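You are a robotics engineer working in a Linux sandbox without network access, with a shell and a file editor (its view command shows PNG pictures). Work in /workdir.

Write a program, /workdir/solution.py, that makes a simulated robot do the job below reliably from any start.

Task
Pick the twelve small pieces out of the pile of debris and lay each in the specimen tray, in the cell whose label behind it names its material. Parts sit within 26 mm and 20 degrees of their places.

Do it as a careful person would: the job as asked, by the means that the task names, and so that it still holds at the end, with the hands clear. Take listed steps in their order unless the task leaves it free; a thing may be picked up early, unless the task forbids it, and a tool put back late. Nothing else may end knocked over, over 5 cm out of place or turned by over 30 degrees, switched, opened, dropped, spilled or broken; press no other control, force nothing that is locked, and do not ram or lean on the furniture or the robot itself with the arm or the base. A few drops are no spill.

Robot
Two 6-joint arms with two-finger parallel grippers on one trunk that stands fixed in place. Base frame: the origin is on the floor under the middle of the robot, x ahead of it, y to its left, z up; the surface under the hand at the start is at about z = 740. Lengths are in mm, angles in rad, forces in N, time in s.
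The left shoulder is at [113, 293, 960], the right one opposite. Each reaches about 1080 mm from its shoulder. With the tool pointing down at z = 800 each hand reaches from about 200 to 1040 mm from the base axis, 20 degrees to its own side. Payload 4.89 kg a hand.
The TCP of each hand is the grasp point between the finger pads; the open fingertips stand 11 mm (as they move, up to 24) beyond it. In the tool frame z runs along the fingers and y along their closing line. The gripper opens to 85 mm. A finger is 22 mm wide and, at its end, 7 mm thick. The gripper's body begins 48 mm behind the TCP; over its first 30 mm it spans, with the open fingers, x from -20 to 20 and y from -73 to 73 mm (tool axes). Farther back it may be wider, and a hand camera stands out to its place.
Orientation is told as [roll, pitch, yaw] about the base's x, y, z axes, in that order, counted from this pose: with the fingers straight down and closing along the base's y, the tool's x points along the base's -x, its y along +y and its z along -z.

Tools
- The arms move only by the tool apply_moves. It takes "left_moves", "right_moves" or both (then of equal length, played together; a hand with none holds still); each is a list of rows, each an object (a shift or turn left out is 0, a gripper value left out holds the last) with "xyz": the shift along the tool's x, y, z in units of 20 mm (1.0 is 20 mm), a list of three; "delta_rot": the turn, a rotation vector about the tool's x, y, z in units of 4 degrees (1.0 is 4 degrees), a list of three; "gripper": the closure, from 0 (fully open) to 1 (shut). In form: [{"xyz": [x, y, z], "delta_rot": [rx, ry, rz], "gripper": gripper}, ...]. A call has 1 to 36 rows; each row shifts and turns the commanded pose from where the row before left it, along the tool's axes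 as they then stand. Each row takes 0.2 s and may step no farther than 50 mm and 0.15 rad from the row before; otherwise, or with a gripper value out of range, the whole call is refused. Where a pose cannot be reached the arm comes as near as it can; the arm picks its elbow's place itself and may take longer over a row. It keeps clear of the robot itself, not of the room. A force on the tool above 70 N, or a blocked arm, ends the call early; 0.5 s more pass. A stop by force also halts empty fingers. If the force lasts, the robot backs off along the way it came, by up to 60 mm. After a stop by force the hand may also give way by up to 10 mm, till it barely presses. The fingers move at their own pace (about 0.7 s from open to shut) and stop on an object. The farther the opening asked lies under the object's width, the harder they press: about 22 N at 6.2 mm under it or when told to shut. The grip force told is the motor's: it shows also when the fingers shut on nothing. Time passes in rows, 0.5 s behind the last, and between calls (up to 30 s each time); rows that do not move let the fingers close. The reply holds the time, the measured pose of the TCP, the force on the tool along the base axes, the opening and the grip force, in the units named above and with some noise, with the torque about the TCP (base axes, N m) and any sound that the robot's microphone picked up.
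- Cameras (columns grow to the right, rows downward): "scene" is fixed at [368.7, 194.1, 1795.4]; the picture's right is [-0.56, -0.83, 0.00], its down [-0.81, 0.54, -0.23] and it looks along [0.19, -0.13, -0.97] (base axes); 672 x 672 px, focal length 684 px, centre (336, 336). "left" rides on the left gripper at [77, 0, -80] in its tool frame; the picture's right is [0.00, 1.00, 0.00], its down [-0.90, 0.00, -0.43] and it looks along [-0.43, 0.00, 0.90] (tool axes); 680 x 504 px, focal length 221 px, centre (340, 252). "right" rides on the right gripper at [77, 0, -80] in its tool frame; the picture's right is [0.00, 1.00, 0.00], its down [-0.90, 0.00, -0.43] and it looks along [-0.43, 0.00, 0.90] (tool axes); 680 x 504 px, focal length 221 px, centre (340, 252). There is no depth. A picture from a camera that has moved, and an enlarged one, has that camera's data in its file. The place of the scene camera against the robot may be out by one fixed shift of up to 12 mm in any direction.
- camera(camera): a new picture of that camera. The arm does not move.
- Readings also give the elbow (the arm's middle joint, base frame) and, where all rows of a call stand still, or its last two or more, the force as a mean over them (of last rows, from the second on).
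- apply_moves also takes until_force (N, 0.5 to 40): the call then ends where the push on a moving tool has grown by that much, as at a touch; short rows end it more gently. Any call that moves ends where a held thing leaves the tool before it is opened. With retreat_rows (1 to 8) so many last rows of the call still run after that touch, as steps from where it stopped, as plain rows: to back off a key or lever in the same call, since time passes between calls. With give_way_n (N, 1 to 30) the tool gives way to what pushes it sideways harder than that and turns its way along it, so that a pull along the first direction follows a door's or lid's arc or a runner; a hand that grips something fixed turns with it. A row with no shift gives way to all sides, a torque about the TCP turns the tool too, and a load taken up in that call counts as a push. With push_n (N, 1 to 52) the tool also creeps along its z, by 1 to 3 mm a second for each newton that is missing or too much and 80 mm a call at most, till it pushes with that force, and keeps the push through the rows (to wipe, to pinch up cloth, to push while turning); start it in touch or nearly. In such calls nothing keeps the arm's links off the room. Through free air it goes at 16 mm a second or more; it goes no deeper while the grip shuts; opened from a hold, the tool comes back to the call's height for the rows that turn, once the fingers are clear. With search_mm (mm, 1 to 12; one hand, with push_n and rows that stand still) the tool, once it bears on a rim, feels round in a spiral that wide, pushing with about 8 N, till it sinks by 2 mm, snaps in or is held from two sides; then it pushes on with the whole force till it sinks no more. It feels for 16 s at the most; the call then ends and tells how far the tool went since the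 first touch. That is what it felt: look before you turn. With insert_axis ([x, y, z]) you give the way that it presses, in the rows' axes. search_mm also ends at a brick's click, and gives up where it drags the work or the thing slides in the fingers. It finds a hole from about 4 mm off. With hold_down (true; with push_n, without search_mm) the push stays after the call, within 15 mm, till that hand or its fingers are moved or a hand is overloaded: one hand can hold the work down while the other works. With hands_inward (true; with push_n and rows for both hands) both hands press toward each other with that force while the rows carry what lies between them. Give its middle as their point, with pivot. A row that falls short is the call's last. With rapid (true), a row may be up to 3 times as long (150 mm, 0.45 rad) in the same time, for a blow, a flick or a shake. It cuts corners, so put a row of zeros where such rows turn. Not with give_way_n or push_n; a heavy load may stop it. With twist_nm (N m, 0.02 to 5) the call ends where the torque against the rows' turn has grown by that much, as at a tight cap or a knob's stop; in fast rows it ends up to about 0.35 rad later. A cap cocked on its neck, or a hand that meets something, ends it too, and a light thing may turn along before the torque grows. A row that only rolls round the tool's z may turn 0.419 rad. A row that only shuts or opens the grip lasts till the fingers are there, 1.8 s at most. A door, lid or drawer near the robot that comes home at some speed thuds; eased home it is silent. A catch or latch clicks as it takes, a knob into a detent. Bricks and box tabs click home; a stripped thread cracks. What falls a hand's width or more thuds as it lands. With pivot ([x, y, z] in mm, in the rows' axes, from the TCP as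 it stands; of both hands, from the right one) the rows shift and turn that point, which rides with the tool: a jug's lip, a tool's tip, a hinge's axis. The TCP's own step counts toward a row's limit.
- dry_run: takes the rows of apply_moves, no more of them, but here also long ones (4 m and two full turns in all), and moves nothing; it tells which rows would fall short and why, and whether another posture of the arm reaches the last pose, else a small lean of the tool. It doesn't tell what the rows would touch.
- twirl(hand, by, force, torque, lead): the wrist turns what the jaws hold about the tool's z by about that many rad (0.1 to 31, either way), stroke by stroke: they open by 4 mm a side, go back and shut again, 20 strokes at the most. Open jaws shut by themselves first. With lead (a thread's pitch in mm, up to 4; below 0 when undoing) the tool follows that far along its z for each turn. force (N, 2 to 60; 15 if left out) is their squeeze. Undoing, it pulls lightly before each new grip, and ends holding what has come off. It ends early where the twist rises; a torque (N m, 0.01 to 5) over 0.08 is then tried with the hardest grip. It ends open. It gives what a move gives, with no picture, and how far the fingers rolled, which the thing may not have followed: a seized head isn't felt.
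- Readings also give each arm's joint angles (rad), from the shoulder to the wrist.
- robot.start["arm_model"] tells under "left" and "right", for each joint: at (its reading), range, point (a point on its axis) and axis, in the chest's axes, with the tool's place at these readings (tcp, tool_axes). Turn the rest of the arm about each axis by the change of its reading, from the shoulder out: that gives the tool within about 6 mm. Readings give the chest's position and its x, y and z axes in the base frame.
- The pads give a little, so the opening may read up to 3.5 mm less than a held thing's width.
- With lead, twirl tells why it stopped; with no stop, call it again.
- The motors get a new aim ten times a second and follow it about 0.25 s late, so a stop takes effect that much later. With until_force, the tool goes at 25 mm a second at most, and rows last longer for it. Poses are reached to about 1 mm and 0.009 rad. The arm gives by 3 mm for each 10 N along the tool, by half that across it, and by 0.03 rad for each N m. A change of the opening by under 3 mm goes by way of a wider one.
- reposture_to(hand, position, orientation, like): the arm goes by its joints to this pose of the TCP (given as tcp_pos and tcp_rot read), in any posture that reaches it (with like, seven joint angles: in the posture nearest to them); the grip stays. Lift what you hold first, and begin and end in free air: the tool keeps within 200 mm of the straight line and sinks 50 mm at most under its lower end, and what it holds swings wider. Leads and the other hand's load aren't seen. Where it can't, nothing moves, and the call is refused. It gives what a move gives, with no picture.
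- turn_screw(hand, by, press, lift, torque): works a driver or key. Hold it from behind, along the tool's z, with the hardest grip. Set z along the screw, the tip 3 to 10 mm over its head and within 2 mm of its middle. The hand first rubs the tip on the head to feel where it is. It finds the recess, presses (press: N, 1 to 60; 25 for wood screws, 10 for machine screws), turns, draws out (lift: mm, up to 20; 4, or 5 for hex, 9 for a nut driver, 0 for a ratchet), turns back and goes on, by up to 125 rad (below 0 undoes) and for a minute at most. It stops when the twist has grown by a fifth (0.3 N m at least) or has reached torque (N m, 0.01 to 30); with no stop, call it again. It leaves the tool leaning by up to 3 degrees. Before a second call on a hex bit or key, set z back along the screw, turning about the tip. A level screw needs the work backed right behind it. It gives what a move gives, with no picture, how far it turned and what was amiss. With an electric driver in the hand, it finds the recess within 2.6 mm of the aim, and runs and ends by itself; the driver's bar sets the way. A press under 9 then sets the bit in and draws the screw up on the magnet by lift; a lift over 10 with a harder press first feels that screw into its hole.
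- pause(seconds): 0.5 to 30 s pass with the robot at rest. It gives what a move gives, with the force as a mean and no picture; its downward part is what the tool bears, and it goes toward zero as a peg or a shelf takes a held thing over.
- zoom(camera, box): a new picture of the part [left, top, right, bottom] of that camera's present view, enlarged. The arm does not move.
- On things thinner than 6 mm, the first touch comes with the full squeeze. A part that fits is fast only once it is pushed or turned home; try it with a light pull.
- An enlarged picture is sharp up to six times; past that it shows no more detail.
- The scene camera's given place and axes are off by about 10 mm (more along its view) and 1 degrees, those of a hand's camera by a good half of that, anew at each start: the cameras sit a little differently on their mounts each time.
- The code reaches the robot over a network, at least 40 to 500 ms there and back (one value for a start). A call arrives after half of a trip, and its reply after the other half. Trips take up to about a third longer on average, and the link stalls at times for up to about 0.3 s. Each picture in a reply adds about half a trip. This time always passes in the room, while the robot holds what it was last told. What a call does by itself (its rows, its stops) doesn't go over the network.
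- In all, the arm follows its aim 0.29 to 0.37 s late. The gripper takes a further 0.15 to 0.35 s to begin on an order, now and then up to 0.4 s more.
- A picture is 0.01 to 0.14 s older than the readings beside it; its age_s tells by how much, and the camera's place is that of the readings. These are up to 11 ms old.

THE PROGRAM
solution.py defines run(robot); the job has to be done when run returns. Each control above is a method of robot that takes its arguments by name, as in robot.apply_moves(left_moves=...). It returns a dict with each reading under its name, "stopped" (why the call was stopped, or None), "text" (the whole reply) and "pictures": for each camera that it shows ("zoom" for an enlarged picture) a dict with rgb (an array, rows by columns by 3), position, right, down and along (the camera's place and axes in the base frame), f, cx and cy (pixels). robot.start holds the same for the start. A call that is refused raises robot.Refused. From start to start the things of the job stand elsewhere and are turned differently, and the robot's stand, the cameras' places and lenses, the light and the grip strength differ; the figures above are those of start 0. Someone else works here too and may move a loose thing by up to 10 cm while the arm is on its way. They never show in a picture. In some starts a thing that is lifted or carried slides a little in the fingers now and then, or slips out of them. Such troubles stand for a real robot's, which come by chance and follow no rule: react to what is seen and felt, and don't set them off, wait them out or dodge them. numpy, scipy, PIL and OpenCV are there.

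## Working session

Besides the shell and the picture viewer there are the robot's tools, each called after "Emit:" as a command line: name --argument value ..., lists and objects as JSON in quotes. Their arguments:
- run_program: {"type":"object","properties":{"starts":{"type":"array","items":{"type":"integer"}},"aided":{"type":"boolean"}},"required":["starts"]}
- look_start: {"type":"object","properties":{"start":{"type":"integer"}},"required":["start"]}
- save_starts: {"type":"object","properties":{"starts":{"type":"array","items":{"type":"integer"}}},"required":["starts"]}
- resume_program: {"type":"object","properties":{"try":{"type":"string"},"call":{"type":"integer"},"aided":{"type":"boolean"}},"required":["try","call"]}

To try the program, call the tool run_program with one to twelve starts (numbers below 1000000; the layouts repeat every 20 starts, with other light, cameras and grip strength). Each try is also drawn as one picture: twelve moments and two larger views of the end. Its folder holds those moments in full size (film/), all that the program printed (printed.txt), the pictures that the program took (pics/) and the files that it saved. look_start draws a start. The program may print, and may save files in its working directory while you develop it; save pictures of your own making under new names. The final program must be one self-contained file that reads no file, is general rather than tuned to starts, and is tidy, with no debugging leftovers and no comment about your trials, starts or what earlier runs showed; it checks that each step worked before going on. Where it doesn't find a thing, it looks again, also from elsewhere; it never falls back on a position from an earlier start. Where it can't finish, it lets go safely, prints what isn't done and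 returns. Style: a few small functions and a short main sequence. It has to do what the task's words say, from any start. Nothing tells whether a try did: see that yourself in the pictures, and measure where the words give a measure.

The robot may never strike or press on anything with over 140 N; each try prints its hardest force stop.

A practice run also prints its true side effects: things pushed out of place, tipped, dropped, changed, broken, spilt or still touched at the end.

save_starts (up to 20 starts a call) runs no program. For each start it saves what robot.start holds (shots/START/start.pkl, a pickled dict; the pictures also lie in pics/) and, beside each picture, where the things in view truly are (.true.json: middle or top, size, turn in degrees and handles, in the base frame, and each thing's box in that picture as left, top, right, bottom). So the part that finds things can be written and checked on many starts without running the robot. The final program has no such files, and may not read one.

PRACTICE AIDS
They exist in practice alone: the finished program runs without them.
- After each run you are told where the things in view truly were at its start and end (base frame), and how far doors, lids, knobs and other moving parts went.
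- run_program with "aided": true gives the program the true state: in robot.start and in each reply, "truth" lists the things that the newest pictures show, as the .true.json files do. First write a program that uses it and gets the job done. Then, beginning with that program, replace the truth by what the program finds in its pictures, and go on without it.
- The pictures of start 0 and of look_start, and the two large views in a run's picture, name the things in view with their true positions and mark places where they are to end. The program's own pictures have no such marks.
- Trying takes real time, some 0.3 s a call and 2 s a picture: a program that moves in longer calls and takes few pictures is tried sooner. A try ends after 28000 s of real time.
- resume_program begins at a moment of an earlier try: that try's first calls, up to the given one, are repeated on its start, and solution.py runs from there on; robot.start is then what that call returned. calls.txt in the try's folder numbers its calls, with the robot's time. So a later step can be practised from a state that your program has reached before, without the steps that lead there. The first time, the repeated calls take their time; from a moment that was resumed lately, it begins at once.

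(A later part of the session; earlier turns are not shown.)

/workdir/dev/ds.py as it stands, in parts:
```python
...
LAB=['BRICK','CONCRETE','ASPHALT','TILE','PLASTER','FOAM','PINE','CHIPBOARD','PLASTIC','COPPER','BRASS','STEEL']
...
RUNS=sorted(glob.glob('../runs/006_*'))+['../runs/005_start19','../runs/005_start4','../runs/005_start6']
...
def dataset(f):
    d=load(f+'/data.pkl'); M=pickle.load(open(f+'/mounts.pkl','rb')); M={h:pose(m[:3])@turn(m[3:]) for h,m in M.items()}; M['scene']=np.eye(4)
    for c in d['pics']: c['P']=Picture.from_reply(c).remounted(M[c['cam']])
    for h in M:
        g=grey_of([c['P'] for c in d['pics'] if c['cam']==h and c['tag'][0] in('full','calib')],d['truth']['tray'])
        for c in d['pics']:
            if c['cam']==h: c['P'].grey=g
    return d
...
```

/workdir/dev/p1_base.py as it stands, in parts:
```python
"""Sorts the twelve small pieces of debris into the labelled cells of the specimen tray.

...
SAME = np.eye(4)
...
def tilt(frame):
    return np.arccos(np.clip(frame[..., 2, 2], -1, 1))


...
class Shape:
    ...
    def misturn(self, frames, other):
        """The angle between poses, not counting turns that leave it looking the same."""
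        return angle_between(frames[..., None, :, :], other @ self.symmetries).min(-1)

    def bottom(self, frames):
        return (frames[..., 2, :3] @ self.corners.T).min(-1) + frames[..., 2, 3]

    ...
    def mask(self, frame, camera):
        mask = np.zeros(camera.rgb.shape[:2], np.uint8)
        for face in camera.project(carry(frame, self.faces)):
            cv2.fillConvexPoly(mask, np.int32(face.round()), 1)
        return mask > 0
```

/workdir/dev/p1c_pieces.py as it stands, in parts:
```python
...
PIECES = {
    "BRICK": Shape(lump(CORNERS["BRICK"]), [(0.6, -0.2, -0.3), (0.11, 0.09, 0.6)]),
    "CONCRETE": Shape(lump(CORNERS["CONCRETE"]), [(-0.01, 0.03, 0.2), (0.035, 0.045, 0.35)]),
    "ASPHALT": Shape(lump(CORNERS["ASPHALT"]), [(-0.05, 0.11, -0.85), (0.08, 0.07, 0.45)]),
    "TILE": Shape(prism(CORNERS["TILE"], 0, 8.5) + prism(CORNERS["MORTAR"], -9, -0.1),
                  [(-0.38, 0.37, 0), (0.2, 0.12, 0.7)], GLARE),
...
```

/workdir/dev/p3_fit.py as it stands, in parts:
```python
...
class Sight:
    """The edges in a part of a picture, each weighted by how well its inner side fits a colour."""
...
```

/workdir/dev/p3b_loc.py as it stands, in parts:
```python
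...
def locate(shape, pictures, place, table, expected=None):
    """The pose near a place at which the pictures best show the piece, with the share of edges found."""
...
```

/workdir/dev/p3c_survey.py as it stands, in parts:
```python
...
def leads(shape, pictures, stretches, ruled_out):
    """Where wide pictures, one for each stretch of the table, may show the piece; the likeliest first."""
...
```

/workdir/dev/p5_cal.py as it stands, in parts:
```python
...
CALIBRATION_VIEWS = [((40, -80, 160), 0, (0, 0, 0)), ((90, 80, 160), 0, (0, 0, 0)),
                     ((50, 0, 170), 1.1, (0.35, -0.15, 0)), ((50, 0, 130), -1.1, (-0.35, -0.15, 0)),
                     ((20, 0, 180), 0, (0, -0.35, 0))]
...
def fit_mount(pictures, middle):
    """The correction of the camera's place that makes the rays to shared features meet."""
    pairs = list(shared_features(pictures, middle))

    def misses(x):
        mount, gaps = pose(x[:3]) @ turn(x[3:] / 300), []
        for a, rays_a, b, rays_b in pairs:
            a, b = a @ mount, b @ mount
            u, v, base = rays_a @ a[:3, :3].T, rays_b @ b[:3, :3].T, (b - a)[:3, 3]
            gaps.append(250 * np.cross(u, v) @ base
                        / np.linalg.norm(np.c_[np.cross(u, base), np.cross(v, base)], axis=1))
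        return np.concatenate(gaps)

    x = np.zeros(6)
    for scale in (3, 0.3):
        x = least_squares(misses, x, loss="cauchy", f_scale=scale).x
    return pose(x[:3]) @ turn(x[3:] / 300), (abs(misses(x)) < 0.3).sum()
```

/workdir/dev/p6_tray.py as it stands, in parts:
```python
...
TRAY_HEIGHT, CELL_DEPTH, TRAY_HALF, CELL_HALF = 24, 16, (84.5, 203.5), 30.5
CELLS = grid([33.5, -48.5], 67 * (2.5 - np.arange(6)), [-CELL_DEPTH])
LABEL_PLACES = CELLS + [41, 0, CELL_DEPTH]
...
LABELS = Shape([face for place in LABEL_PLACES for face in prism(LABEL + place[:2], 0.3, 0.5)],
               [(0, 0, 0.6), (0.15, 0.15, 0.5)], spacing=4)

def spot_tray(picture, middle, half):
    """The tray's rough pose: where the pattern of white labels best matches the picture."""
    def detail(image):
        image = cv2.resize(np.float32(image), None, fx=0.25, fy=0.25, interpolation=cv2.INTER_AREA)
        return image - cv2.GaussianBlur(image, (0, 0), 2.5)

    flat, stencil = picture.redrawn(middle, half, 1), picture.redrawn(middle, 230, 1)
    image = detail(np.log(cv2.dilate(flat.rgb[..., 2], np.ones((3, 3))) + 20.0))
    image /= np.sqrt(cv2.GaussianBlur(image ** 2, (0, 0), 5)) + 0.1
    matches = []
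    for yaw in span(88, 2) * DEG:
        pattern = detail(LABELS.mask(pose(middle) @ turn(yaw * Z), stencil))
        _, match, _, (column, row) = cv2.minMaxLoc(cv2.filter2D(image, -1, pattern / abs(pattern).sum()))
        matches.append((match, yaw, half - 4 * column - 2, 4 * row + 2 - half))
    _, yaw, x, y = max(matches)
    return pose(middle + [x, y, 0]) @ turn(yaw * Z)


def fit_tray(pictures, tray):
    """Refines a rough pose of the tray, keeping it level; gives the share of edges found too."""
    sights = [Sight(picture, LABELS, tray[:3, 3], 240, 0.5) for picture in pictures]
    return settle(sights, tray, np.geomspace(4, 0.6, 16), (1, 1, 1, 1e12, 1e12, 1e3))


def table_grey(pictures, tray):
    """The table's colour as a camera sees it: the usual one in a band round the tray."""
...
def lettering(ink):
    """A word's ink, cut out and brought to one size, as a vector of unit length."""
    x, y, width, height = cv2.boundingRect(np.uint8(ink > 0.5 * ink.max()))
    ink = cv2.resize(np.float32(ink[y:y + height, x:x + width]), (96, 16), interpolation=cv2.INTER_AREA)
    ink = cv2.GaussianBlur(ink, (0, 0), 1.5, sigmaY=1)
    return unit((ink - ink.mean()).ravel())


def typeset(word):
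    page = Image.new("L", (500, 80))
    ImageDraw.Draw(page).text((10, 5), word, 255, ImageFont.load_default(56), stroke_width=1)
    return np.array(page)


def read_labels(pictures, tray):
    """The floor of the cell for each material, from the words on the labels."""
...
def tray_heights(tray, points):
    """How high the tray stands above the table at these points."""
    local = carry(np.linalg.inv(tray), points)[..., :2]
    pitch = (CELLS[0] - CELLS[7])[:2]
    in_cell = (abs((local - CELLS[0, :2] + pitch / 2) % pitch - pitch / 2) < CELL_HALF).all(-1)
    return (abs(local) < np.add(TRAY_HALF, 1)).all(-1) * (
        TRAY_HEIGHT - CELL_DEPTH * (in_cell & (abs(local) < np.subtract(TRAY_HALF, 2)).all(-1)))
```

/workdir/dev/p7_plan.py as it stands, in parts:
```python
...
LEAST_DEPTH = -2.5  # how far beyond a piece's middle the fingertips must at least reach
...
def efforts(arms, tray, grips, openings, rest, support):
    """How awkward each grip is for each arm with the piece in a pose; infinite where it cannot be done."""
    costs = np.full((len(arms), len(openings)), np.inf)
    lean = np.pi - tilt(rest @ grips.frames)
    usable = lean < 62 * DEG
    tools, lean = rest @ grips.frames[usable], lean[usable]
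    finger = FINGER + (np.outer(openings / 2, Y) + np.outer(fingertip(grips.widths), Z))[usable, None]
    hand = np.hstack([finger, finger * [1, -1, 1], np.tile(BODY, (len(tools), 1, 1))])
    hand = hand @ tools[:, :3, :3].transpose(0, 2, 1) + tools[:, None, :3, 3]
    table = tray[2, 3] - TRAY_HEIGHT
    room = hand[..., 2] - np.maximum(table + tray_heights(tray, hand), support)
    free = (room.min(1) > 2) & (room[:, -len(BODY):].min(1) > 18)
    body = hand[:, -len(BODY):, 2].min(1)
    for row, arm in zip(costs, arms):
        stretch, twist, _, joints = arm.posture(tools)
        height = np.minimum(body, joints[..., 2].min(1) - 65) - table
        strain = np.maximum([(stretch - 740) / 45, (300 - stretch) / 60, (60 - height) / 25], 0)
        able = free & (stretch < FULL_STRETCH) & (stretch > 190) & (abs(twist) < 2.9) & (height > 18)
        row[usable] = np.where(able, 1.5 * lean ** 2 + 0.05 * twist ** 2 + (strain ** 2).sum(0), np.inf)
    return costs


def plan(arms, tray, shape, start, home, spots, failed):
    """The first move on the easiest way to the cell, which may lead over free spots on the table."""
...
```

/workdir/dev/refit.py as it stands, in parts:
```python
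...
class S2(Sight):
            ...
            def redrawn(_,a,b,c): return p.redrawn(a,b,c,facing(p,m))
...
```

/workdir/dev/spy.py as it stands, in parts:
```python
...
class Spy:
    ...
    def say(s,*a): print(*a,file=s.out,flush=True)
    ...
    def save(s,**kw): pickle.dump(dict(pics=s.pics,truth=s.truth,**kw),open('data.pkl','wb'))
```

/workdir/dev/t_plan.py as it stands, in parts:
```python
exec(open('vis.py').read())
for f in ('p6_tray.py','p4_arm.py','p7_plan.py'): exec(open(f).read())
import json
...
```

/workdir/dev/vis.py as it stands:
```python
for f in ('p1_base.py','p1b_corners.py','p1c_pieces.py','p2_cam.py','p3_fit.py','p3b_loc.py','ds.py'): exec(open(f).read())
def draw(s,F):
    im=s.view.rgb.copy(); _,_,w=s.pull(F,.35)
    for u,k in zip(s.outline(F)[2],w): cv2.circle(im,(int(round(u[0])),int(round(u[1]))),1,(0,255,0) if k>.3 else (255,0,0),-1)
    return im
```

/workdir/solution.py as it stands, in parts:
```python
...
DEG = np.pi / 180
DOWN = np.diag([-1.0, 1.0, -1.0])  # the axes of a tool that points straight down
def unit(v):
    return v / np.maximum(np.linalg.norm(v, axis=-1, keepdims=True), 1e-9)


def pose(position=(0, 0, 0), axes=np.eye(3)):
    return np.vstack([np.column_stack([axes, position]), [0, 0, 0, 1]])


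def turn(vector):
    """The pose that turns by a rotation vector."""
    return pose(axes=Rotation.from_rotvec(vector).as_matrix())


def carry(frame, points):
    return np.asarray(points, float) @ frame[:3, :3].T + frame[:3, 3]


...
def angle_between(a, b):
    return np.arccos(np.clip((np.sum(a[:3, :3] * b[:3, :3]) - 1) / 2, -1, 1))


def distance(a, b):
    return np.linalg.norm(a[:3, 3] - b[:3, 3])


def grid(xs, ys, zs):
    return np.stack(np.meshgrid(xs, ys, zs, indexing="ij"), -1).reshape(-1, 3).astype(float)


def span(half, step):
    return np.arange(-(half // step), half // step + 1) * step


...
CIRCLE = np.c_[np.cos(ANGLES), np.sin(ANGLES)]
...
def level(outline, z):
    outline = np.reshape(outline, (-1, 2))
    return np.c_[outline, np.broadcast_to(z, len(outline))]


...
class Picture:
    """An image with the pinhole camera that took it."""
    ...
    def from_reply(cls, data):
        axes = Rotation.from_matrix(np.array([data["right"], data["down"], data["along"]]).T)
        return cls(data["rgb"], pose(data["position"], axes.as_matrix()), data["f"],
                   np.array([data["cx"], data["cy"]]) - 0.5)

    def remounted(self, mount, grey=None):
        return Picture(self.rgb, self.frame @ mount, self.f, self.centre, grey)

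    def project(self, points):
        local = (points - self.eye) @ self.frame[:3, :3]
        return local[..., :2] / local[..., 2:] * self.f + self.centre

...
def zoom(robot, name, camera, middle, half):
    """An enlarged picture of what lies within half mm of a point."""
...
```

```bash
cd /workdir/dev; export OMP_NUM_THREADS=1 OPENBLAS_NUM_THREADS=1; 
cat > p2b_camera.py <<'E'
class Camera:
    """One of the robot's cameras, with the correction of its place and the grey it sees the table in."""

    def __init__(self, robot, name, carrier=SAME):
        first = Picture.from_reply(robot.start["pictures"][name])
        self.robot, self.name, self.f, self.centre = robot, name, first.f, first.centre
        self.lens, self.mount, self.grey = np.linalg.inv(carrier) @ first.frame, SAME, None

    def look(self, middle, half, carrier=SAME):
        """An enlarged picture of what lies within half mm of a point."""
        whole, size = Picture(None, carrier @ self.lens @ self.mount, self.f, self.centre), 2 * self.centre + 1
        reach = half * self.f / ((middle - whole.eye) @ whole.frame[:3, 2]) * size / size[1]
        reach = np.minimum(abs(reach), size / 2)
        centre = np.clip(whole.project(middle), reach, size - reach)
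        reply = self.robot.zoom(camera=self.name, box=[int(v) for v in (*(centre - reach), *(centre + reach))])
        return Picture.from_reply(reply["pictures"]["zoom"]).remounted(self.mount, self.grey)
E
cat > p4_arm.py <<'E'
# ---------------------------------------------------------------- the arms

TABLE = 740  # its rough height
TRAVEL = TABLE + 100  # at this height of the TCP, fingers and load clear the debris
LEAST_STRETCH, FULL_STRETCH = 190, 800  # from shoulder to wrist


def tool_pose(position, yaw=0.0, lean=(0, 0, 0)):
    return pose(position) @ turn(lean) @ turn(yaw * Z) @ pose(axes=DOWN)


def raised(tool):
    return pose(max(0, TRAVEL - tool[2, 3]) * Z) @ tool


def closure(opening):
    return float(np.clip(1 - opening / 85, 0, 1))


class Arm:
    """One arm with its gripper and its camera."""

    def __init__(self, robot, side):
        self.robot, self.side, self.sign = robot, side, 1 if side == "left" else -1
        self.base, self.reading = np.array([60, 420 * self.sign, 960]), robot.start
        self.camera, self.holding = Camera(robot, side, self.tool), False

    @property
    def tool(self):
        axes = Rotation.from_euler("xyz", self.reading[self.side + "_tcp_rot"]).as_matrix()
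        return pose(self.reading[self.side + "_tcp_pos"], axes @ DOWN)

    @property
    def opening(self):
        return self.reading[self.side + "_grip_width"]

    def posture(self, tools):
        """For tool poses: the arm's stretch, the last joint's twist, the heading, the wrist's joints."""
        wrist = tools[..., :3, 3] - 242 * tools[..., :3, 2]
        x, y, _ = np.moveaxis(wrist - self.base, -1, 0)
        heading = np.arctan2(y, x) + self.sign * np.arcsin(np.minimum(1, 134 / np.hypot(x, y)))
        across = np.stack([-np.sin(heading), np.cos(heading), 0 * heading], -1)
        back = unit(np.cross(across, tools[..., :3, 2]))
        joints = np.stack([wrist, wrist + 100 * back, wrist + 100 * back + 134 * self.sign * across], -2)
        twist = np.arctan2((tools[..., :3, 1] * back).sum(-1), (tools[..., :3, 0] * back).sum(-1))
        return np.linalg.norm(joints[..., 2, :] - self.base, axis=-1), twist, heading, joints

    def coordinates(self, tool):
        """Position, yaw and lean of a tool pose; the yaw counts on as the last joint does."""
        lean = unit(np.cross(tool[:3, 2], Z)) * (np.pi - tilt(tool))
        upright = turn(-lean) @ tool
        _, twist, heading, _ = self.posture(tool)
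        yaw = np.arctan2(-upright[0, 1], upright[1, 1])
        return np.r_[tool[:3, 3], yaw + 2 * np.pi * round((heading + twist - yaw) / (2 * np.pi)), lean]

    def play(self, rows, **guard):
        """Runs rows; tells whether they ran to the end without being stopped."""
        for first in range(0, len(rows), 36):
            self.reading = self.robot.apply_moves(**{self.side + "_moves": rows[first:first + 36]}, **guard)
            if self.reading["stopped"]:
                return False
        return True

    def move(self, *goals, step=45, opening=None, **guard):
        """Goes through the tool poses, by at most step mm a row; tells whether it got there."""
        rows, here = [], self.tool
        for goal in goals:
            start, end = self.coordinates(here), self.coordinates(goal)
            count = int(max(distance(here, goal) / step, np.linalg.norm((end - start)[3:]) / 0.12)) + 1
            for c in np.linspace(start, end, count + 1)[1:]:
                shift = np.linalg.inv(here) @ tool_pose(c[:3], c[3], c[4:])
                spin = Rotation.from_matrix(shift[:3, :3]).as_rotvec() / (4 * DEG)
                rows.append({"xyz": list(shift[:3, 3] / 20), "delta_rot": list(spin)})
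                here = here @ shift
        if opening is not None:
            rows[0]["gripper"] = closure(opening)
        return self.play(rows + 2 * [{"xyz": [0, 0, 0]}], **guard) and distance(self.tool, here) < 8

    def feel(self, goal):
        """Goes slowly toward a pose until something touches; gives how far short of it that was."""
        start = self.tool
        if self.move(goal, step=5, until_force=5):
            return 0
        return distance(start, goal) - distance(start, self.tool)

    def grip(self):
        self.play([{"gripper": 1.0}])
        self.holding = True

    def release(self):
        """Opens just enough to let go, and rises."""
        self.play([{"gripper": closure(self.opening + 6)}])
        self.holding = False
        self.move(self.tool @ pose(-30 * Z), raised(self.tool @ pose(-30 * Z)), step=15)

    def park(self):
        aside = tool_pose([380, 560 * self.sign, 1130])
        if distance(self.tool, aside) > 30:
            self.move(raised(self.tool), aside)

    def viewpoint(self, middle, offset, yaw=0.0, lean=(0, 0, 0)):
        """The tool pose that has a point at an offset in its frame, leant out or in as far as need be."""
        outward = unit(np.cross(middle - self.base, Z))
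        tools = np.array([tool_pose(middle, yaw, lean + extra * outward) @ pose(np.negative(offset))
                          for extra in sorted(span(0.75, 0.125), key=abs)])
        stretch = self.posture(tools)[0]
        return tools[np.maximum(np.maximum(stretch - FULL_STRETCH, LEAST_STRETCH + 40 - stretch), 0).argmin()]

    def view(self, middle, half, *viewpoint):
        self.move(self.viewpoint(middle, *viewpoint), opening=85)
        return self.camera.look(middle, half, self.tool)
E
sed -i 's/(stretch > 190)/(stretch > LEAST_STRETCH)/' p7_plan.py
python - <<'E'
s=open('p5_cal.py').read()
s=s.replace("return pose(x[:3]) @ turn(x[3:] / 300), (abs(misses(x)) < 0.3).sum()","return pose(x[:3]) @ turn(x[3:] / 300)")
s+='''

def calibrate(arm, rough):
    """Corrects a hand camera's place; gives the tray's pose as it then sees it, and a picture of it."""
    middle = carry(rough, [70, 130 * arm.sign, -TRAY_HEIGHT])
    pictures = [arm.view(middle, 120, *view) for view in CALIBRATION_VIEWS]
    correction, grey = fit_mount(pictures, middle), table_grey(pictures, rough)
    arm.camera.mount, arm.camera.grey = arm.camera.mount @ correction, grey
    whole = arm.view(rough[:3, 3], 190, (50, -40 * arm.sign, 190))
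    arm.park()
    pictures = [whole, *(picture.remounted(correction, grey) for picture in pictures)]
    return fit_tray(pictures, spot_tray(whole, rough[:3, 3], 280)), whole
'''
open('p5_cal.py','w').write(s)
s=open('p6_tray.py').read()
s=s.replace('''keeping it level; gives the share of edges found too."""''','''keeping it level."""''').replace("(1, 1, 1, 1e12, 1e12, 1e3))","(1, 1, 1, 1e12, 1e12, 1e3))[1]")
open('p6_tray.py','w').write(s)
E
cat > p8_job.py <<'E'
# ---------------------------------------------------------------- the job

STRETCHES = grid([55], [-480, -160, 160, 480], [14 - TRAY_HEIGHT])  # of the table, in the tray's frame
CLOSE_VIEWS = [[((77, -60, 90), 0), ((45, 70, 90), 0)], [((70, -50, 80), 0.9), ((70, 50, 80), -0.9)]]
DOUBTFUL, LIKELY, SURE = 0.36, 0.46, 0.5  # shares of a piece's edges that the pictures bear out


class Trouble(Exception):
    """Something that keeps the job from going on."""


class Job:
    """What is known of the table, and the steps that bring each piece to its cell."""

    def __init__(self, robot):
        self.arms, self.scene = [Arm(robot, side) for side in ("left", "right")], Camera(robot, "scene")
        self.tray, self.table = None, TABLE
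        self.homes, self.poses, self.spots, self.done = {}, {}, [], set()

    def clear(self, but=None):
        for arm in self.arms:
            if arm is not but:
                arm.park()

    def arm_for(self, place):
        """The arm that reaches a place best, with the other one out of its way."""
        arm = min(self.arms, key=lambda arm: abs(np.linalg.norm(arm.base - place) - 580))
        self.clear(but=arm)
        return arm

    def find_tray(self):
        """Locates the tray, over again until both hand cameras agree on it, and reads its labels."""
        self.clear()
        for _ in range(3):
            middle = np.array([600, 0, TABLE + TRAY_HEIGHT])
            wide = self.scene.look(middle, 700)
            rough = spot_tray(wide, middle, 600)
            self.scene.grey = table_grey([wide], rough)
            rough = fit_tray([self.scene.look(rough[:3, 3], 250)], rough)
            (left, right), pictures = zip(*(calibrate(arm, rough) for arm in self.arms))
            if distance(left, right) < 4 and angle_between(left, right) < DEG:
                break
        else:
            raise Trouble("the tray was not found")
        self.tray = pose((left + right)[:3, 3] / 2, left[:3, :3])
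        self.table = self.tray[2, 3] - TRAY_HEIGHT
        self.scene.mount = np.linalg.inv(wide.frame) @ self.tray @ np.linalg.inv(rough) @ wide.frame
        for name, floor in read_labels(pictures, self.tray).items():
            self.homes[name] = floor @ pose(-PIECES[name].bottom(SAME) * Z)

    def from_above(self, places):
        self.clear()
        return [self.scene.look(place, 290) for place in places]

    def from_the_hands(self, places):
        return [self.arm_for(place).view(place, 250, (0, 0, 300)) for place in places]

    def inspect(self, name, place, expected=None):
        """Looks at a place from close by, twice if in doubt; notes the piece's pose if it is there."""
        shape, arm = PIECES[name], self.arm_for(place)
        for views, enough in zip(CLOSE_VIEWS, (SURE, LIKELY)):
            pictures = [arm.view(place, 65, *view) for view in views]
            share, frame = locate(shape, pictures, place, self.table, expected)
            place = frame[:3, 3]
            if share < DOUBTFUL or any(np.linalg.norm(place - other) < 15 for other in self.others(name)):
                break
            if share > enough:
                self.poses[name] = frame
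                return True
        return False

    def others(self, name):
        return [frame[:3, 3] for other, frame in self.poses.items() if other != name]

    def find(self, name):
        """Looks for a piece where it should be, then all over the table, from above and from the hands."""
        expected = self.poses.pop(name, None)
        if expected is not None and self.inspect(name, expected[:3, 3], expected):
            return True
        stretches, ruled_out = carry(self.tray, STRETCHES), self.others(name)
        for survey in (self.from_above, self.from_above, self.from_the_hands) * 2:
            for place in leads(PIECES[name], survey(stretches), stretches, ruled_out)[:2]:
                if self.inspect(name, place):
                    return True
                ruled_out.append(place)
        return False

    def is_home(self, name):
        frame, home = self.poses[name], self.homes[name]
        return (distance(frame, home) < 20 and abs(frame[2, 3] - home[2, 3]) < 5
                and PIECES[name].misturn(frame, home) < 12 * DEG)

    def choose_move(self, name, failed):
        """The move to the cell or, if that is awkward, to a spot where a piece has lain flat before."""
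        shape, frame = PIECES[name], self.poses[name]
        under = np.r_[frame[:2, 3], self.table]
        if (shape.bottom(frame) < self.table + 3 and abs(frame[2, :3]).max() > 0.99
                and not tray_heights(self.tray, under + 40 * level(CIRCLE, 0)).any()):
            self.spots.append(under)
        free = [spot for spot in self.spots if all(np.linalg.norm(spot - other) > 58 for other in self.others(name))]
        for spots, bearable in (([], 4), (free, np.inf)):
            cost, move = plan(self.arms, self.tray, shape, frame, self.homes[name], spots, failed)
            if cost < bearable:
                return move
        return None

    def still_there(self, name, arm):
        frame = self.poses[name]
        picture = arm.camera.look(frame[:3, 3], 45, arm.tool)
        share, seen = settle([Sight(picture, PIECES[name], frame[:3, 3], 40, 0.2)], frame, FINE)
        return share > DOUBTFUL and distance(seen, frame) < 5

    def fetch(self, name, move, failed):
        """Picks a piece up, carries it and lays it down; stops at the first step that goes wrong."""
        arm, hover = move.arm, move.start @ pose(-70 * Z)
        self.clear(but=arm)
        reached = arm.move(raised(arm.tool), raised(hover), hover, opening=move.width + move.gap)
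        if reached and not self.still_there(name, arm):
            return
        short = pick(arm, move) if reached else None
        if short is None:
            failed.append(move.start)
        elif bring(arm, move.end @ pose(-short * Z)):
            self.poses[name] = move.rest
        else:
            self.poses[name] = pose(np.r_[arm.tool[:2, 3], self.table + 15], self.poses[name][:3, :3])
        arm.release()

    def sort(self, name):
        """Brings a piece to its cell and sees it lie there; tells whether it had to be handled."""
        self.done.discard(name)
        failed = []
        for attempt in range(8):
            if not self.find(name):
                return True
            if self.is_home(name):
                self.done.add(name)
                return attempt > 0
            move = self.choose_move(name, failed)
            if move is None:
                break
            self.fetch(name, move, failed)
        return True

    def finish(self):
        """Lays down whatever is still held, takes the hands away and tells what is not done."""
        for arm in self.arms:
            if arm.holding:
                arm.feel(pose((self.table + 20 - arm.tool[2, 3]) * Z) @ arm.tool)
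                arm.release()
        self.clear()
        missing = [name for name in PIECES if name not in self.done]
        print("Not in their cells: " + ", ".join(missing) if missing else "All twelve pieces lie in their cells.")


def run(robot):
    job = Job(robot)
    try:
        job.find_tray()
        for _ in range(4):
            if not any([job.sort(name) for name in PIECES]):
                break
    except (Trouble, robot.Refused) as reason:
        print("Stopped early:", reason)
    finally:
        job.finish()
E
cat > p7b_hand.py <<'E'
# ---------------------------------------------------------------- picking and placing


def pick(arm, move):
    """Closes the fingers on a piece; gives how far short of the plan they are, or None if it failed."""
    short = arm.feel(move.start)
    if short:
        arm.move(arm.tool @ pose(-Z))
        short += 1
    if move.depth - short < LEAST_DEPTH - 1:
        return None
    arm.grip()
    return short if abs(arm.opening - move.width) < 6.5 else None


def bring(arm, end):
    """Carries the held piece and lowers it until it rests; tells whether it stayed in the fingers."""
    width = arm.opening

    def held():
        return arm.opening > width - 8

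    for goal, step in ((raised(arm.tool), 15), (raised(end), 30)):
        if not arm.move(goal, step=step) and not held():
            return False
    for shift in (0, 6, -6, 12, -12, 0):  # a piece that slid in the fingers may land on a wall
        aim = pose(shift * unit(np.cross(end[:3, 1], Z))) @ end
        if shift or arm.tool[2, 3] < TRAVEL - 10:
            arm.move(pose(8 * Z) @ arm.tool, pose((arm.tool[2, 3] + 8 - aim[2, 3]) * Z) @ aim, step=8)
        if not arm.feel(pose(4 * Z) @ aim):
            arm.move(pose(-5 * Z) @ aim, step=1.5, until_force=3)
        if not held() or arm.tool[2, 3] - aim[2, 3] < 11:
            break
    return held()
E
cat > devtail.py <<'E'


# ---- development only
np.set_printoptions(precision=1,suppress=True,linewidth=200)
_run=run
def _d(F): return '%s yaw %.0f tilt %.0f'%(F[:3,3],np.arctan2(F[1,0],F[0,0])/DEG,tilt(F)/DEG)
def run(robot):
    S=Spy(robot); g=globals(); t0=time.time(); job=[]
    def wrap(o,n,show):
        f=g[n] if o is None else getattr(o,n)
        def w(*a,**k):
            t=time.process_time(); r=f(*a,**k); S.say('##',n,show(a,r),'%.1fs'%(time.process_time()-t)); return r
        if o is None: g[n]=w
        else: setattr(o,n,w)
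    nm=lambda s:[k for k,v in PIECES.items() if v is s][0]
    wrap(None,'locate',lambda a,r:'%s at %s exp %s -> %.2f %s'%(nm(a[0]),a[2],a[4] is not None,r[0],_d(r[1])))
    wrap(None,'leads',lambda a,r:'%s %s'%(nm(a[0]),np.array(r)[:4,:2].round().tolist()))
    wrap(None,'plan',lambda a,r:'%s spots %d cost %.1f %s lean %.0f/%.0f w %.1f gap %d d %.1f start %s end %s'%(nm(a[2]),len(a[5]),r[0],r[1].arm.side,180-tilt(r[1].start)/DEG,180-tilt(r[1].end)/DEG,r[1].width,r[1].gap,r[1].depth,r[1].start[:3,3],r[1].end[:3,3]))
    wrap(None,'fit_tray',lambda a,r:_d(r)); wrap(None,'pick',lambda a,r:'%s w %.1f/%.1f err %s'%(r,a[0].opening,a[1].width,(a[0].tool-a[1].start)[:3,3]))
    wrap(None,'bring',lambda a,r:'%s w %.1f err %s'%(r,a[0].opening,(a[0].tool-a[1])[:3,3]))
    wrap(Job,'still_there',lambda a,r:'%s %s'%(a[1],r)); wrap(Job,'sort',lambda a,r:'%s handled %s done %s'%(a[1],r,a[1] in a[0].done))
    wrap(Job,'find_tray',lambda a,r:job.append(a[0]))
    _settle=g['settle']
    def settle(s,F,sl,*a):
        r=_settle(s,F,sl,*a)
        if len(s)==1 and sl is FINE: S.say('## hover %.2f %.1f'%(r[0],distance(F,r[1])))
        return r
    g['settle']=settle
    try: _run(S)
    finally:
        S.say('## wall',time.time()-t0); j=job[0] if job else None
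        S.save(**(dict(tray=j.tray,poses=j.poses,cams={c.name:(c.mount,c.grey) for c in(j.scene,*(a.camera for a in j.arms))}) if j else {}))
E
cat > build.py <<'E'
import sys
P='p1_base p1b_corners p1c_pieces p2_cam p2b_camera p3_fit p3b_loc p3c_survey p6_tray p4_arm p5_cal p7_plan p7b_hand p8_job'.split()
s='\n\n\n'.join(open(p+'.py').read().strip('\n') for p in P)+'\n'
open('final.py','w').write(s)
if 'final' not in sys.argv: s+='\n\n'+open('spy.py').read()+open('devtail.py').read()
open('../solution.py','w').write(s); compile(s,'s','exec'); print(s.count('\n'),'lines')
E
python build.py; python -c "exec(open('../solution.py').read())"
```

```text
1028 lines
```

Emit:
run_program --starts '[0,2]' --aided true

```text
start 0: the program crashed; ended at 217 s after 91 calls; force stops 0; side effects: none; picture: runs/010_start0/film.png
truly, at the start (base frame, mm): brick lump middle [615.0, -99.0, 755.0], turned -135.0 degrees; concrete lump middle [497.0, 455.0, 755.0], turned -127.0 degrees; asphalt lump middle [355.0, -222.0, 753.0], turned -127.0 degrees; tile shard middle [682.0, 344.0, 749.0], turned 90.0 degrees; plaster chunk middle [624.0, 15.0, 752.0], turned 44.0 degrees; insulation chunk middle [421.0, 489.0, 756.0], turned 147.0 degrees; pine stub middle [384.0, 333.0, 752.0], turned -42.0 degrees; chipboard corner middle [374.0, -295.0, 749.0], turned 94.0 degrees; waste pipe ring middle [595.0, 86.0, 752.0], turned -67.0 degrees; copper elbow middle [605.0, 183.0, 751.0], turned 148.0 degrees; brass fitting middle [587.0, -230.0, 763.0], turned 118.0 degrees; rusty nut middle [392.0, 420.0, 749.0], turned -92.0 degrees; plastic moulding middle [589.0, 577.0, 779.0], turned -115.0 degrees; old slat middle [596.0, 579.0, 770.0], turned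 -109.0 degrees; plywood slab middle [559.0, 581.0, 758.0], turned -1.0 degrees; plasterboard slab middle [555.0, 568.0, 746.0], turned -13.0 degrees
truly, at the end (base frame, mm): brick lump middle [615.0, -99.0, 755.0], turned -135.0 degrees; concrete lump middle [497.0, 455.0, 755.0], turned -127.0 degrees; asphalt lump middle [355.0, -222.0, 753.0], turned -127.0 degrees; tile shard middle [682.0, 344.0, 749.0], turned 90.0 degrees; plaster chunk middle [624.0, 15.0, 752.0], turned 44.0 degrees; insulation chunk middle [421.0, 489.0, 756.0], turned 147.0 degrees; pine stub middle [384.0, 333.0, 752.0], turned -42.0 degrees; chipboard corner middle [374.0, -295.0, 749.0], turned 94.0 degrees; waste pipe ring middle [595.0, 86.0, 752.0], turned -67.0 degrees; copper elbow middle [605.0, 183.0, 751.0], turned 148.0 degrees; brass fitting middle [587.0, -230.0, 763.0], turned 118.0 degrees; rusty nut middle [392.0, 420.0, 749.0], turned -92.0 degrees; plastic moulding middle [589.0, 577.0, 779.0], turned -115.0 degrees; plywood slab middle [559.0, 581.0, 758.0], turned -1.0 degrees; old slat middle [596.0, 579.0, 770.0], turned -109.0 degrees; plasterboard slab middle [555.0, 568.0, 746.0], turned -13.0 degrees
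Not in their cells: BRICK, CONCRETE, ASPHALT, TILE, PLASTER, FOAM, PINE, CHIPBOARD, PLASTIC, COPPER, BRASS, STEEL
Traceback (most recent call last):
  File "solution.py", line 1025, in run
    try: _run(S)
         ~~~~^^^
  File "solution.py", line 970, in run
    if not any([job.sort(name) for name in PIECES]):
                ~~~~~~~~^^^^^^
  File "solution.py", line 1008, in w
    t=time.process_time(); r=f(*a,**k); S.say('##',n,show(a,r),'%.1fs'%(time.process_time()-t)); return r
                             ~^^^^^^^^
  File "solution.py", line 943, in sort
    if not self.find(name):
           ~~~~~~~~~^^^^^^
  File "solution.py", line 891, in find
    for place in leads(PIECES[name], survey(stretches), stretches, ruled_out)[:2]:
                 ~~~~~^^^^^^^^^^^^^^^^^^^^^^^^^^^^^^^^^^^^^^^^^^^^^^^^^^^^^^^
  File "solution.py", line 1008, in w
    t=time.process_time(); r=f(*a,**k); S.say('##',n,show(a,r),'%.1fs'%(time.process_time()-t)); return r
                                                     ~~~~^^^^^
  File "solution.py", line 1013, in <lambda>
    wrap(None,'leads',lambda a,r:'%s %s'%(nm(a[0]),np.array(r)[:4,:2].round().tolist()))
                                                   ~~~~~~~~~~~^^^^^^^
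IndexError: too many indices for array: array is 1-dimensional, but 2 were indexed

start 2: the program ran to its end; ended at 206 s after 86 calls; force stops 0; side effects: none; picture: runs/010_start2/film.png
truly, at the start (base frame, mm): brick lump middle [464.0, -372.0, 764.0], turned 89.0 degrees; concrete lump middle [516.0, 331.0, 762.0], turned 22.0 degrees; asphalt lump middle [306.0, -401.0, 753.0], turned -65.0 degrees; tile shard middle [515.0, 90.0, 749.0], turned -69.0 degrees; plaster chunk middle [499.0, -72.0, 752.0], turned -113.0 degrees; insulation chunk middle [308.0, 402.0, 756.0], turned -102.0 degrees; pine stub middle [404.0, 348.0, 754.0], turned -172.0 degrees; chipboard corner middle [297.0, -302.0, 749.0], turned 22.0 degrees; waste pipe ring middle [470.0, 1.0, 752.0], turned -90.0 degrees; copper elbow middle [516.0, -248.0, 751.0], turned 69.0 degrees; brass fitting middle [352.0, -480.0, 754.0], turned -123.0 degrees; rusty nut middle [292.0, 291.0, 749.0], turned 13.0 degrees; long pine slat middle [672.0, -200.0, 756.0], turned -74.0 degrees; old slat middle [603.0, -428.0, 776.0], turned -113.0 degrees; old slat middle [705.0, 247.0, 788.0], turned -144.0 degrees; long pine slat middle [674.0, 245.0, 773.0], turned -42.0 degrees
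truly, at the end (base frame, mm): brick lump middle [464.0, -372.0, 764.0], turned 89.0 degrees; concrete lump middle [516.0, 331.0, 762.0], turned 22.0 degrees; asphalt lump middle [306.0, -401.0, 753.0], turned -65.0 degrees; tile shard middle [515.0, 90.0, 749.0], turned -69.0 degrees; plaster chunk middle [499.0, -72.0, 752.0], turned -113.0 degrees; insulation chunk middle [308.0, 402.0, 756.0], turned -102.0 degrees; pine stub middle [404.0, 348.0, 754.0], turned -172.0 degrees; chipboard corner middle [297.0, -302.0, 749.0], turned 22.0 degrees; waste pipe ring middle [470.0, 1.0, 752.0], turned -90.0 degrees; copper elbow middle [516.0, -248.0, 751.0], turned 69.0 degrees; brass fitting middle [352.0, -480.0, 754.0], turned -123.0 degrees; rusty nut middle [292.0, 291.0, 749.0], turned 13.0 degrees; plastic moulding middle [489.0, 477.0, 779.0], turned -115.0 degrees; faced slab middle [429.0, -568.0, 746.0], turned -151.0 degrees; old slat middle [496.0, 479.0, 770.0], turned -109.0 degrees; plywood slab middle [459.0, 481.0, 758.0], turned -1.0 degrees
Stopped early: the tray was not found
Not in their cells: BRICK, CONCRETE, ASPHALT, TILE, PLASTER, FOAM, PINE, CHIPBOARD, PLASTIC, COPPER, BRASS, STEEL
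```

```bash
cd /workdir/runs; cut -c1-230 010_start0/log.txt | head -48; grep '##' 010_start0/log.txt | tail -12; grep '##' 010_start2/log.txt
```

```text
1 apply_moves left 9 {} t 2.6 [378.6, 559.3, 1129.6] [0.0, 0.0, 0.0] F [0.2, 0.4, 0.3] w 85.3 0.0 None []
2 apply_moves right 16 {} t 6.9 [382.0, -558.4, 1130.0] [0.0, 0.0, 0.0] F [-0.1, -0.3, -0.4] w 85.0 0.1 None []
3 pic 0 {'camera': 'scene', 'box': [0, 0, 672, 672]} ('x',)
4 pic 1 {'camera': 'scene', 'box': [216, 224, 546, 553]} ('x',)
## fit_tray [456.   52.  780.7] yaw 1 tilt 0 1.0s
5 apply_moves left 12 {} t 14.0 [565.6, 262.2, 914.5] [0.0, 0.0, 0.0] F [-0.6, -0.7, -0.6] w 85.3 0.1 None []
6 pic 2 {'camera': 'left', 'box': [107, 68, 418, 299]} ('x',)
7 apply_moves left 6 {} t 16.7 [615.7, 101.1, 917.5] [0.0, 0.0, 0.0] F [-0.1, 1.2, -1.1] w 85.3 0.1 None []
8 pic 3 {'camera': 'left', 'box': [255, 3, 594, 255]} ('x',)
9 apply_moves left 12 {} t 20.7 [521.2, 167.9, 933.6] [0.023, -0.382, 1.093] F [-0.7, 0.5, 0.5] w 85.3 0.1 None []
10 pic 4 {'camera': 'left', 'box': [187, 58, 491, 283]} ('x',)
11 apply_moves left 22 {} t 26.7 [526.5, 186.7, 896.9] [-0.031, -0.382, -1.089] F [0.1, 0.1, 0.0] w 85.3 0.1 None []
12 pic 5 {'camera': 'left', 'box': [162, 47, 517, 310]} ('x',)
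13 apply_moves left 12 {} t 30.7 [481.3, 182.3, 932.2] [0.002, -0.354, -0.004] F [0.0, -0.3, -0.2] w 85.3 0.1 None []
14 pic 6 {'camera': 'left', 'box': [201, 96, 478, 302]} ('x',)
15 apply_moves left 5 {} t 35.5 [508.4, 91.9, 970.6] [0.002, 0.002, 0.003] F [-1.0, 0.0, 0.1] w 85.3 0.0 None []
16 pic 7 {'camera': 'left', 'box': [86, 12, 517, 331]} ('x',)
17 apply_moves left 15 {} t 40.1 [377.7, 559.4, 1129.8] [0.002, 0.002, 0.003] F [-0.3, 1.0, -0.8] w 85.3 0.0 None []
## fit_tray [446.8  61.3 776. ] yaw 0 tilt 0 4.7s
18 apply_moves right 16 {} t 49.8 [564.9, 2.1, 915.6] [0.0, 0.0, 0.0] F [0.0, 0.4, -0.2] w 85.0 0.0 None []
19 pic 8 {'camera': 'right', 'box': [109, 72, 418, 301]} ('x',)
20 apply_moves right 6 {} t 52.6 [615.3, -157.0, 918.0] [0.0, 0.0, 0.0] F [-0.5, 0.0, 0.1] w 85.0 0.0 None []
21 pic 9 {'camera': 'right', 'box': [253, 8, 590, 257]} ('x',)
22 apply_moves right 12 {} t 56.6 [526.3, -94.9, 933.1] [0.028, -0.377, 1.094] F [0.1, 0.0, 0.6] w 85.0 0.0 None []
23 pic 10 {'camera': 'right', 'box': [190, 61, 493, 285]} ('x',)
24 apply_moves right 22 {} t 62.6 [529.4, -74.8, 896.1] [-0.017, -0.38, -1.096] F [0.0, -0.4, -0.1] w 85.0 0.2 None []
25 pic 11 {'camera': 'right', 'box': [159, 45, 517, 310]} ('x',)
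26 apply_moves right 12 {} t 66.6 [484.8, -76.8, 933.6] [-0.003, -0.342, -0.005] F [-0.2, 0.8, 1.0] w 85.0 0.1 None []
27 pic 12 {'camera': 'right', 'box': [201, 97, 477, 302]} ('x',)
28 apply_moves right 5 {} t 69.9 [506.8, 10.2, 970.7] [-0.002, -0.002, 0.002] F [-0.5, -0.2, 0.7] w 85.0 0.1 None []
29 pic 13 {'camera': 'right', 'box': [148, 0, 615, 346]} ('x',)
30 apply_moves right 17 {} t 75.0 [381.9, -558.0, 1127.0] [0.002, -0.002, 0.002] F [0.2, 0.2, 0.6] w 85.0 0.1 None []
## fit_tray [446.8  56.4 773.5] yaw 0 tilt 0 3.1s
31 pic 14 {'camera': 'scene', 'box': [0, 0, 672, 672]} ('x',)
32 pic 15 {'camera': 'scene', 'box': [216, 224, 546, 553]} ('x',)
## fit_tray [455.9  52.  781.2] yaw 1 tilt 0 0.5s
33 apply_moves left 12 {} t 85.2 [563.0, 259.7, 918.8] [0.0, 0.002, -0.003] F [0.2, -0.7, -0.6] w 85.3 0.0 None []
34 pic 16 {'camera': 'left', 'box': [118, 78, 412, 296]} ('x',)
35 apply_moves left 6 {} t 88.0 [615.3, 103.8, 918.1] [0.0, 0.002, -0.003] F [-0.3, -0.4, 0.2] w 85.3 0.0 None []
36 pic 17 {'camera': 'left', 'box': [252, 15, 575, 255]} ('x',)
37 apply_moves left 12 {} t 92.2 [522.1, 166.2, 931.3] [0.021, -0.38, 1.1] F [0.7, 0.4, 0.3] w 85.3 0.1 None []
38 pic 18 {'camera': 'left', 'box': [190, 67, 483, 284]} ('x',)
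39 apply_moves left 22 {} t 98.2 [526.3, 186.5, 897.0] [-0.03, -0.381, -1.092] F [0.2, 0.2, 0.1] w 85.3 0.1 None []
40 pic 19 {'camera': 'left', 'box': [166, 55, 505, 306]} ('x',)
41 apply_moves left 12 {} t 102.2 [481.6, 182.8, 932.4] [0.004, -0.351, -0.002] F [0.1, -0.2, 0.0] w 85.3 0.1 None []
42 pic 20 {'camera': 'left', 'box': [201, 102, 468, 300]} ('x',)
43 apply_moves left 5 {} t 105.4 [505.1, 92.4, 971.8] [0.0, 0.0, 0.0] F [-1.0, 0.4, -0.7] w 85.3 0.0 None []
44 pic 21 {'camera': 'left', 'box': [88, 15, 515, 332]} ('x',)
## fit_tray [446.8  61.3 776. ] yaw 0 tilt 0 4.7s
## fit_tray [446.8  56.4 773.5] yaw 0 tilt 0 3.1s
## fit_tray [455.9  52.  781.2] yaw 1 tilt 0 0.5s
## fit_tray [446.8  57.3 776.1] yaw 0 tilt 0 2.4s
## fit_tray [446.7  55.3 776.7] yaw -0 tilt 0 2.1s
## find_tray None 27.6s
## leads BRICK [[612.0, -94.0], [609.0, 184.0], [597.0, 89.0]] 2.0s
## locate BRICK at [611.8 -93.7 766.4] exp False -> 0.24 [612.1 -98.7 773.5] yaw 48 tilt 17 1.6s
## locate BRICK at [609.1 183.8 766.4] exp False -> 0.20 [604.5 159.8 770.7] yaw 58 tilt 6 1.6s
## leads BRICK [[597.0, 89.0]] 1.7s
## locate BRICK at [596.8  88.8 766.4] exp False -> 0.16 [596.3  90.5 772.5] yaw 80 tilt 20 1.6s
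## wall 294.91824102401733
## fit_tray [338.  -29.  751.1] yaw -1 tilt 0 1.0s
## fit_tray [350.6 -61.2 755. ] yaw 0 tilt 0 5.8s
## fit_tray [350.4 -41.3 755.4] yaw -0 tilt 0 3.9s
## fit_tray [337.9 -29.  751.4] yaw -1 tilt 0 0.8s
## fit_tray [350.1 -60.5 757.9] yaw 0 tilt 0 3.1s
## fit_tray [350.2 -40.5 755.6] yaw 0 tilt 0 4.3s
## fit_tray [338.  -29.  750.9] yaw -1 tilt 0 2.5s
## fit_tray [352.6 -61.3 750.3] yaw 0 tilt 0 1.6s
## fit_tray [350.4 -58.2 755.3] yaw 0 tilt 0 2.8s
## wall 279.8447103500366
```

```bash
cd /workdir/dev; export OMP_NUM_THREADS=1 OPENBLAS_NUM_THREADS=1; python - <<'E'
s=open('p6_tray.py').read()
old=s[s.index("def spot_tray"):s.index("def fit_tray")]
new='''def spot_tray(picture, around, half, yaws, heights):
    """The tray's rough pose within half mm of a guess: where its white labels best match the picture."""
    def detail(image):
        image = cv2.resize(np.float32(image), None, fx=0.25, fy=0.25, interpolation=cv2.INTER_AREA)
        return image - cv2.GaussianBlur(image, (0, 0), 2.5)

    flat, stencil = picture.redrawn(around[:3, 3], half, 1), picture.redrawn(around[:3, 3], 250, 1)
    image = detail(np.log(cv2.dilate(flat.rgb[..., 2], np.ones((3, 3))) + 20.0))
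    image /= np.sqrt(cv2.GaussianBlur(image ** 2, (0, 0), 5)) + 0.1
    matches = []
    for yaw, height in product(yaws, heights):
        trial = around @ pose(height * Z) @ turn(yaw * Z)
        pattern = detail(LABELS.mask(trial, stencil))
        _, match, _, (column, row) = cv2.minMaxLoc(cv2.filter2D(image, -1, pattern / np.linalg.norm(pattern)))
        matches.append((match, pose([half - 4 * column - 2, 4 * row + 2 - half, 0]) @ trial))
    return max(matches, key=lambda match: match[0])[1]


'''
s=s.replace(old,new); open('p6_tray.py','w').write(s)
s=open('p5_cal.py').read()
s=s.replace("spot_tray(whole, rough[:3, 3], 280))","spot_tray(whole, rough, 280, span(3, 1) * DEG, span(24, 4)))"); open('p5_cal.py','w').write(s)
s=open('p8_job.py').read()
s=s.replace('''            middle = np.array([600, 0, TABLE + TRAY_HEIGHT])
            wide = self.scene.look(middle, 700)
            rough = spot_tray(wide, middle, 600)
            self.scene.grey = table_grey([wide], rough)
            rough = fit_tray([self.scene.look(rough[:3, 3], 250)], rough)
''','''            wide = self.scene.look(AHEAD[:3, 3], 700)
            rough = spot_tray(wide, AHEAD, 600, span(88, 2) * DEG, [0])
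''').replace('''        self.scene.mount = np.linalg.inv(wide.frame) @ self.tray @ np.linalg.inv(rough) @ wide.frame
''','''        self.scene.grey = table_grey([wide], rough)
        seen = fit_tray([self.scene.look(rough[:3, 3], 250)], rough)
        self.scene.mount = np.linalg.inv(wide.frame) @ self.tray @ np.linalg.inv(seen) @ wide.frame
''').replace('''STRETCHES =''','''AHEAD = pose([600, 0, TABLE + TRAY_HEIGHT])  # the middle of the area in which the tray is sought
STRETCHES =''')
open('p8_job.py','w').write(s)
s=open('devtail.py').read().replace("np.array(r)[:4,:2]","np.reshape(r,(-1,3))[:4,:2]"); open('devtail.py','w').write(s)
E
python build.py; cat > t_tray.py <<'E'
exec(open('vis.py').read()); exec(open('p6_tray.py').read())
np.set_printoptions(precision=1,suppress=True,linewidth=170)
for f in RUNS[int(sys.argv[1]):8:2]:
    d=dataset(f); T=np.array(d['truth']['specimen tray']['centre'])+[0,0,12]; t0=time.time()
    full=[c['P'] for c in d['pics'] if c['tag'][0]=='full'][0]
    F=spot_tray(full,pose([600,0,764.]),600,span(88,2)*DEG,[0]); t1=time.time()
    o=[f[-7:],'scene',F[:3,3]-T]
    for h,dz in(('left',15),('right',-15)):
        ov=[c['P'] for c in d['pics'] if c['tag'][0]=='tray' and c['cam']==h]; ca=[c['P'] for c in d['pics'] if c['tag'][0]=='calib' and c['cam']==h]
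        r=spot_tray(ov[0],pose(dz*Z)@F,280,span(3,1)*DEG,span(24,4)); G=fit_tray(ov+ca,r)
        cells=read_labels(ov,G); ok=all(np.allclose(cells[n],G@pose(CELLS[k])) for k,n in enumerate(LAB))
        axes, words = G[:3, :3] @ np.c_[-Y, -X, -Z], []
        for place in carry(G, LABEL_PLACES):
            label = np.mean([picture.redrawn(place, 30.5, 0.25, axes).rgb[94:-94] for picture in ov], (0, 3))
            words.append(lettering(1 - label / cv2.morphologyEx(label, cv2.MORPH_CLOSE, np.ones((17, 17)))))
        MATCH = np.array([lettering(typeset(name)) for name in PIECES]) @ np.transpose(words)
        m=np.diag(MATCH); off=(MATCH-9*np.eye(12)).max(0)
        o+=['\n   ',h,r[:3,3]-T,G[:3,3]-T,round(np.arctan2(G[1,0],G[0,0])/DEG,2),ok,m.min().round(2),(m-off).min().round(2),LAB[(m-off).argmin()]]
    print(*o,round(time.time()-t0,1))
E
python t_tray.py 0 > o0.txt 2>&1 & python t_tray.py 1 > o1.txt 2>&1; wait; cat o0.txt o1.txt
```

```text
1028 lines
start21 scene [14. -4.  0.] 
    left [0. 2. 3.] [-0.3  0.4 -0.1] 0.06 True 0.75 0.53 PLASTER 
    right [ 0.  2. -3.] [-0.2  0.3  0.2] -0.04 True 0.71 0.51 ASPHALT 8.8
start23 scene [18. 10.  0.] 
    left [0. 0. 3.] [-0.1 -0.1  0.6] 0.07 True 0.74 0.49 PLASTER 
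    right [ 0.  0. -3.] [-0.2  0.1 -1.1] -0.03 True 0.71 0.49 ASPHALT 5.9
start29 scene [16. -2.  0.] 
    left [ 2.  0. -5.] [-0.1 -0.  -0.3] 0.07 True 0.75 0.49 PLASTER 
    right [-2.  0.  1.] [-0.2 -0.3 -0. ] -0.06 True 0.78 0.51 PLASTER 6.7
start35 scene [-12. -18.   0.] 
    left [-2.  0.  3.] [-0.4 -0.3  0.1] -0.03 True 0.72 0.52 PLASTER 
    right [ 2.  0. -3.] [-0.2 -0.1  0.2] -0.08 True 0.74 0.51 PLASTER 7.0
start22 scene [-16.  -8.   0.] 
    left [-2. -2. -1.] [-0.9 -0.1  0.1] -0.01 True 0.21 0.09 ASPHALT 
    right [  2.  -6. -11.] [-0.8 -4.5 -4. ] 0.35 False -0.1 -0.41 TILE 8.5
start27 scene [0. 2. 0.] 
    left [-2.  4.  7.] [-0.1  0.1  0.2] 0.04 True 0.66 0.48 ASPHALT 
    right [-2.  0.  5.] [-0.   0.3  0.1] -0.02 True 0.76 0.53 PLASTER 6.0
start30 scene [16.  6.  0.] 
    left [-2.  0.  3.] [-0.8 -0.  -0. ] 0.04 True 0.79 0.51 PLASTER 
    right [-2.  0.  1.] [-0.8 -0.3 -1. ] -0.01 True 0.49 0.34 ASPHALT 7.1
start38 scene [14. 12.  0.] 
    left [ 0. -2.  3.] [-0.  -0.4 -0.3] -0.0 True 0.71 0.49 ASPHALT 
    right [ 0. -2. -3.] [-0.  -0.5 -0.5] -0.01 True 0.76 0.52 PLASTER 6.1
```

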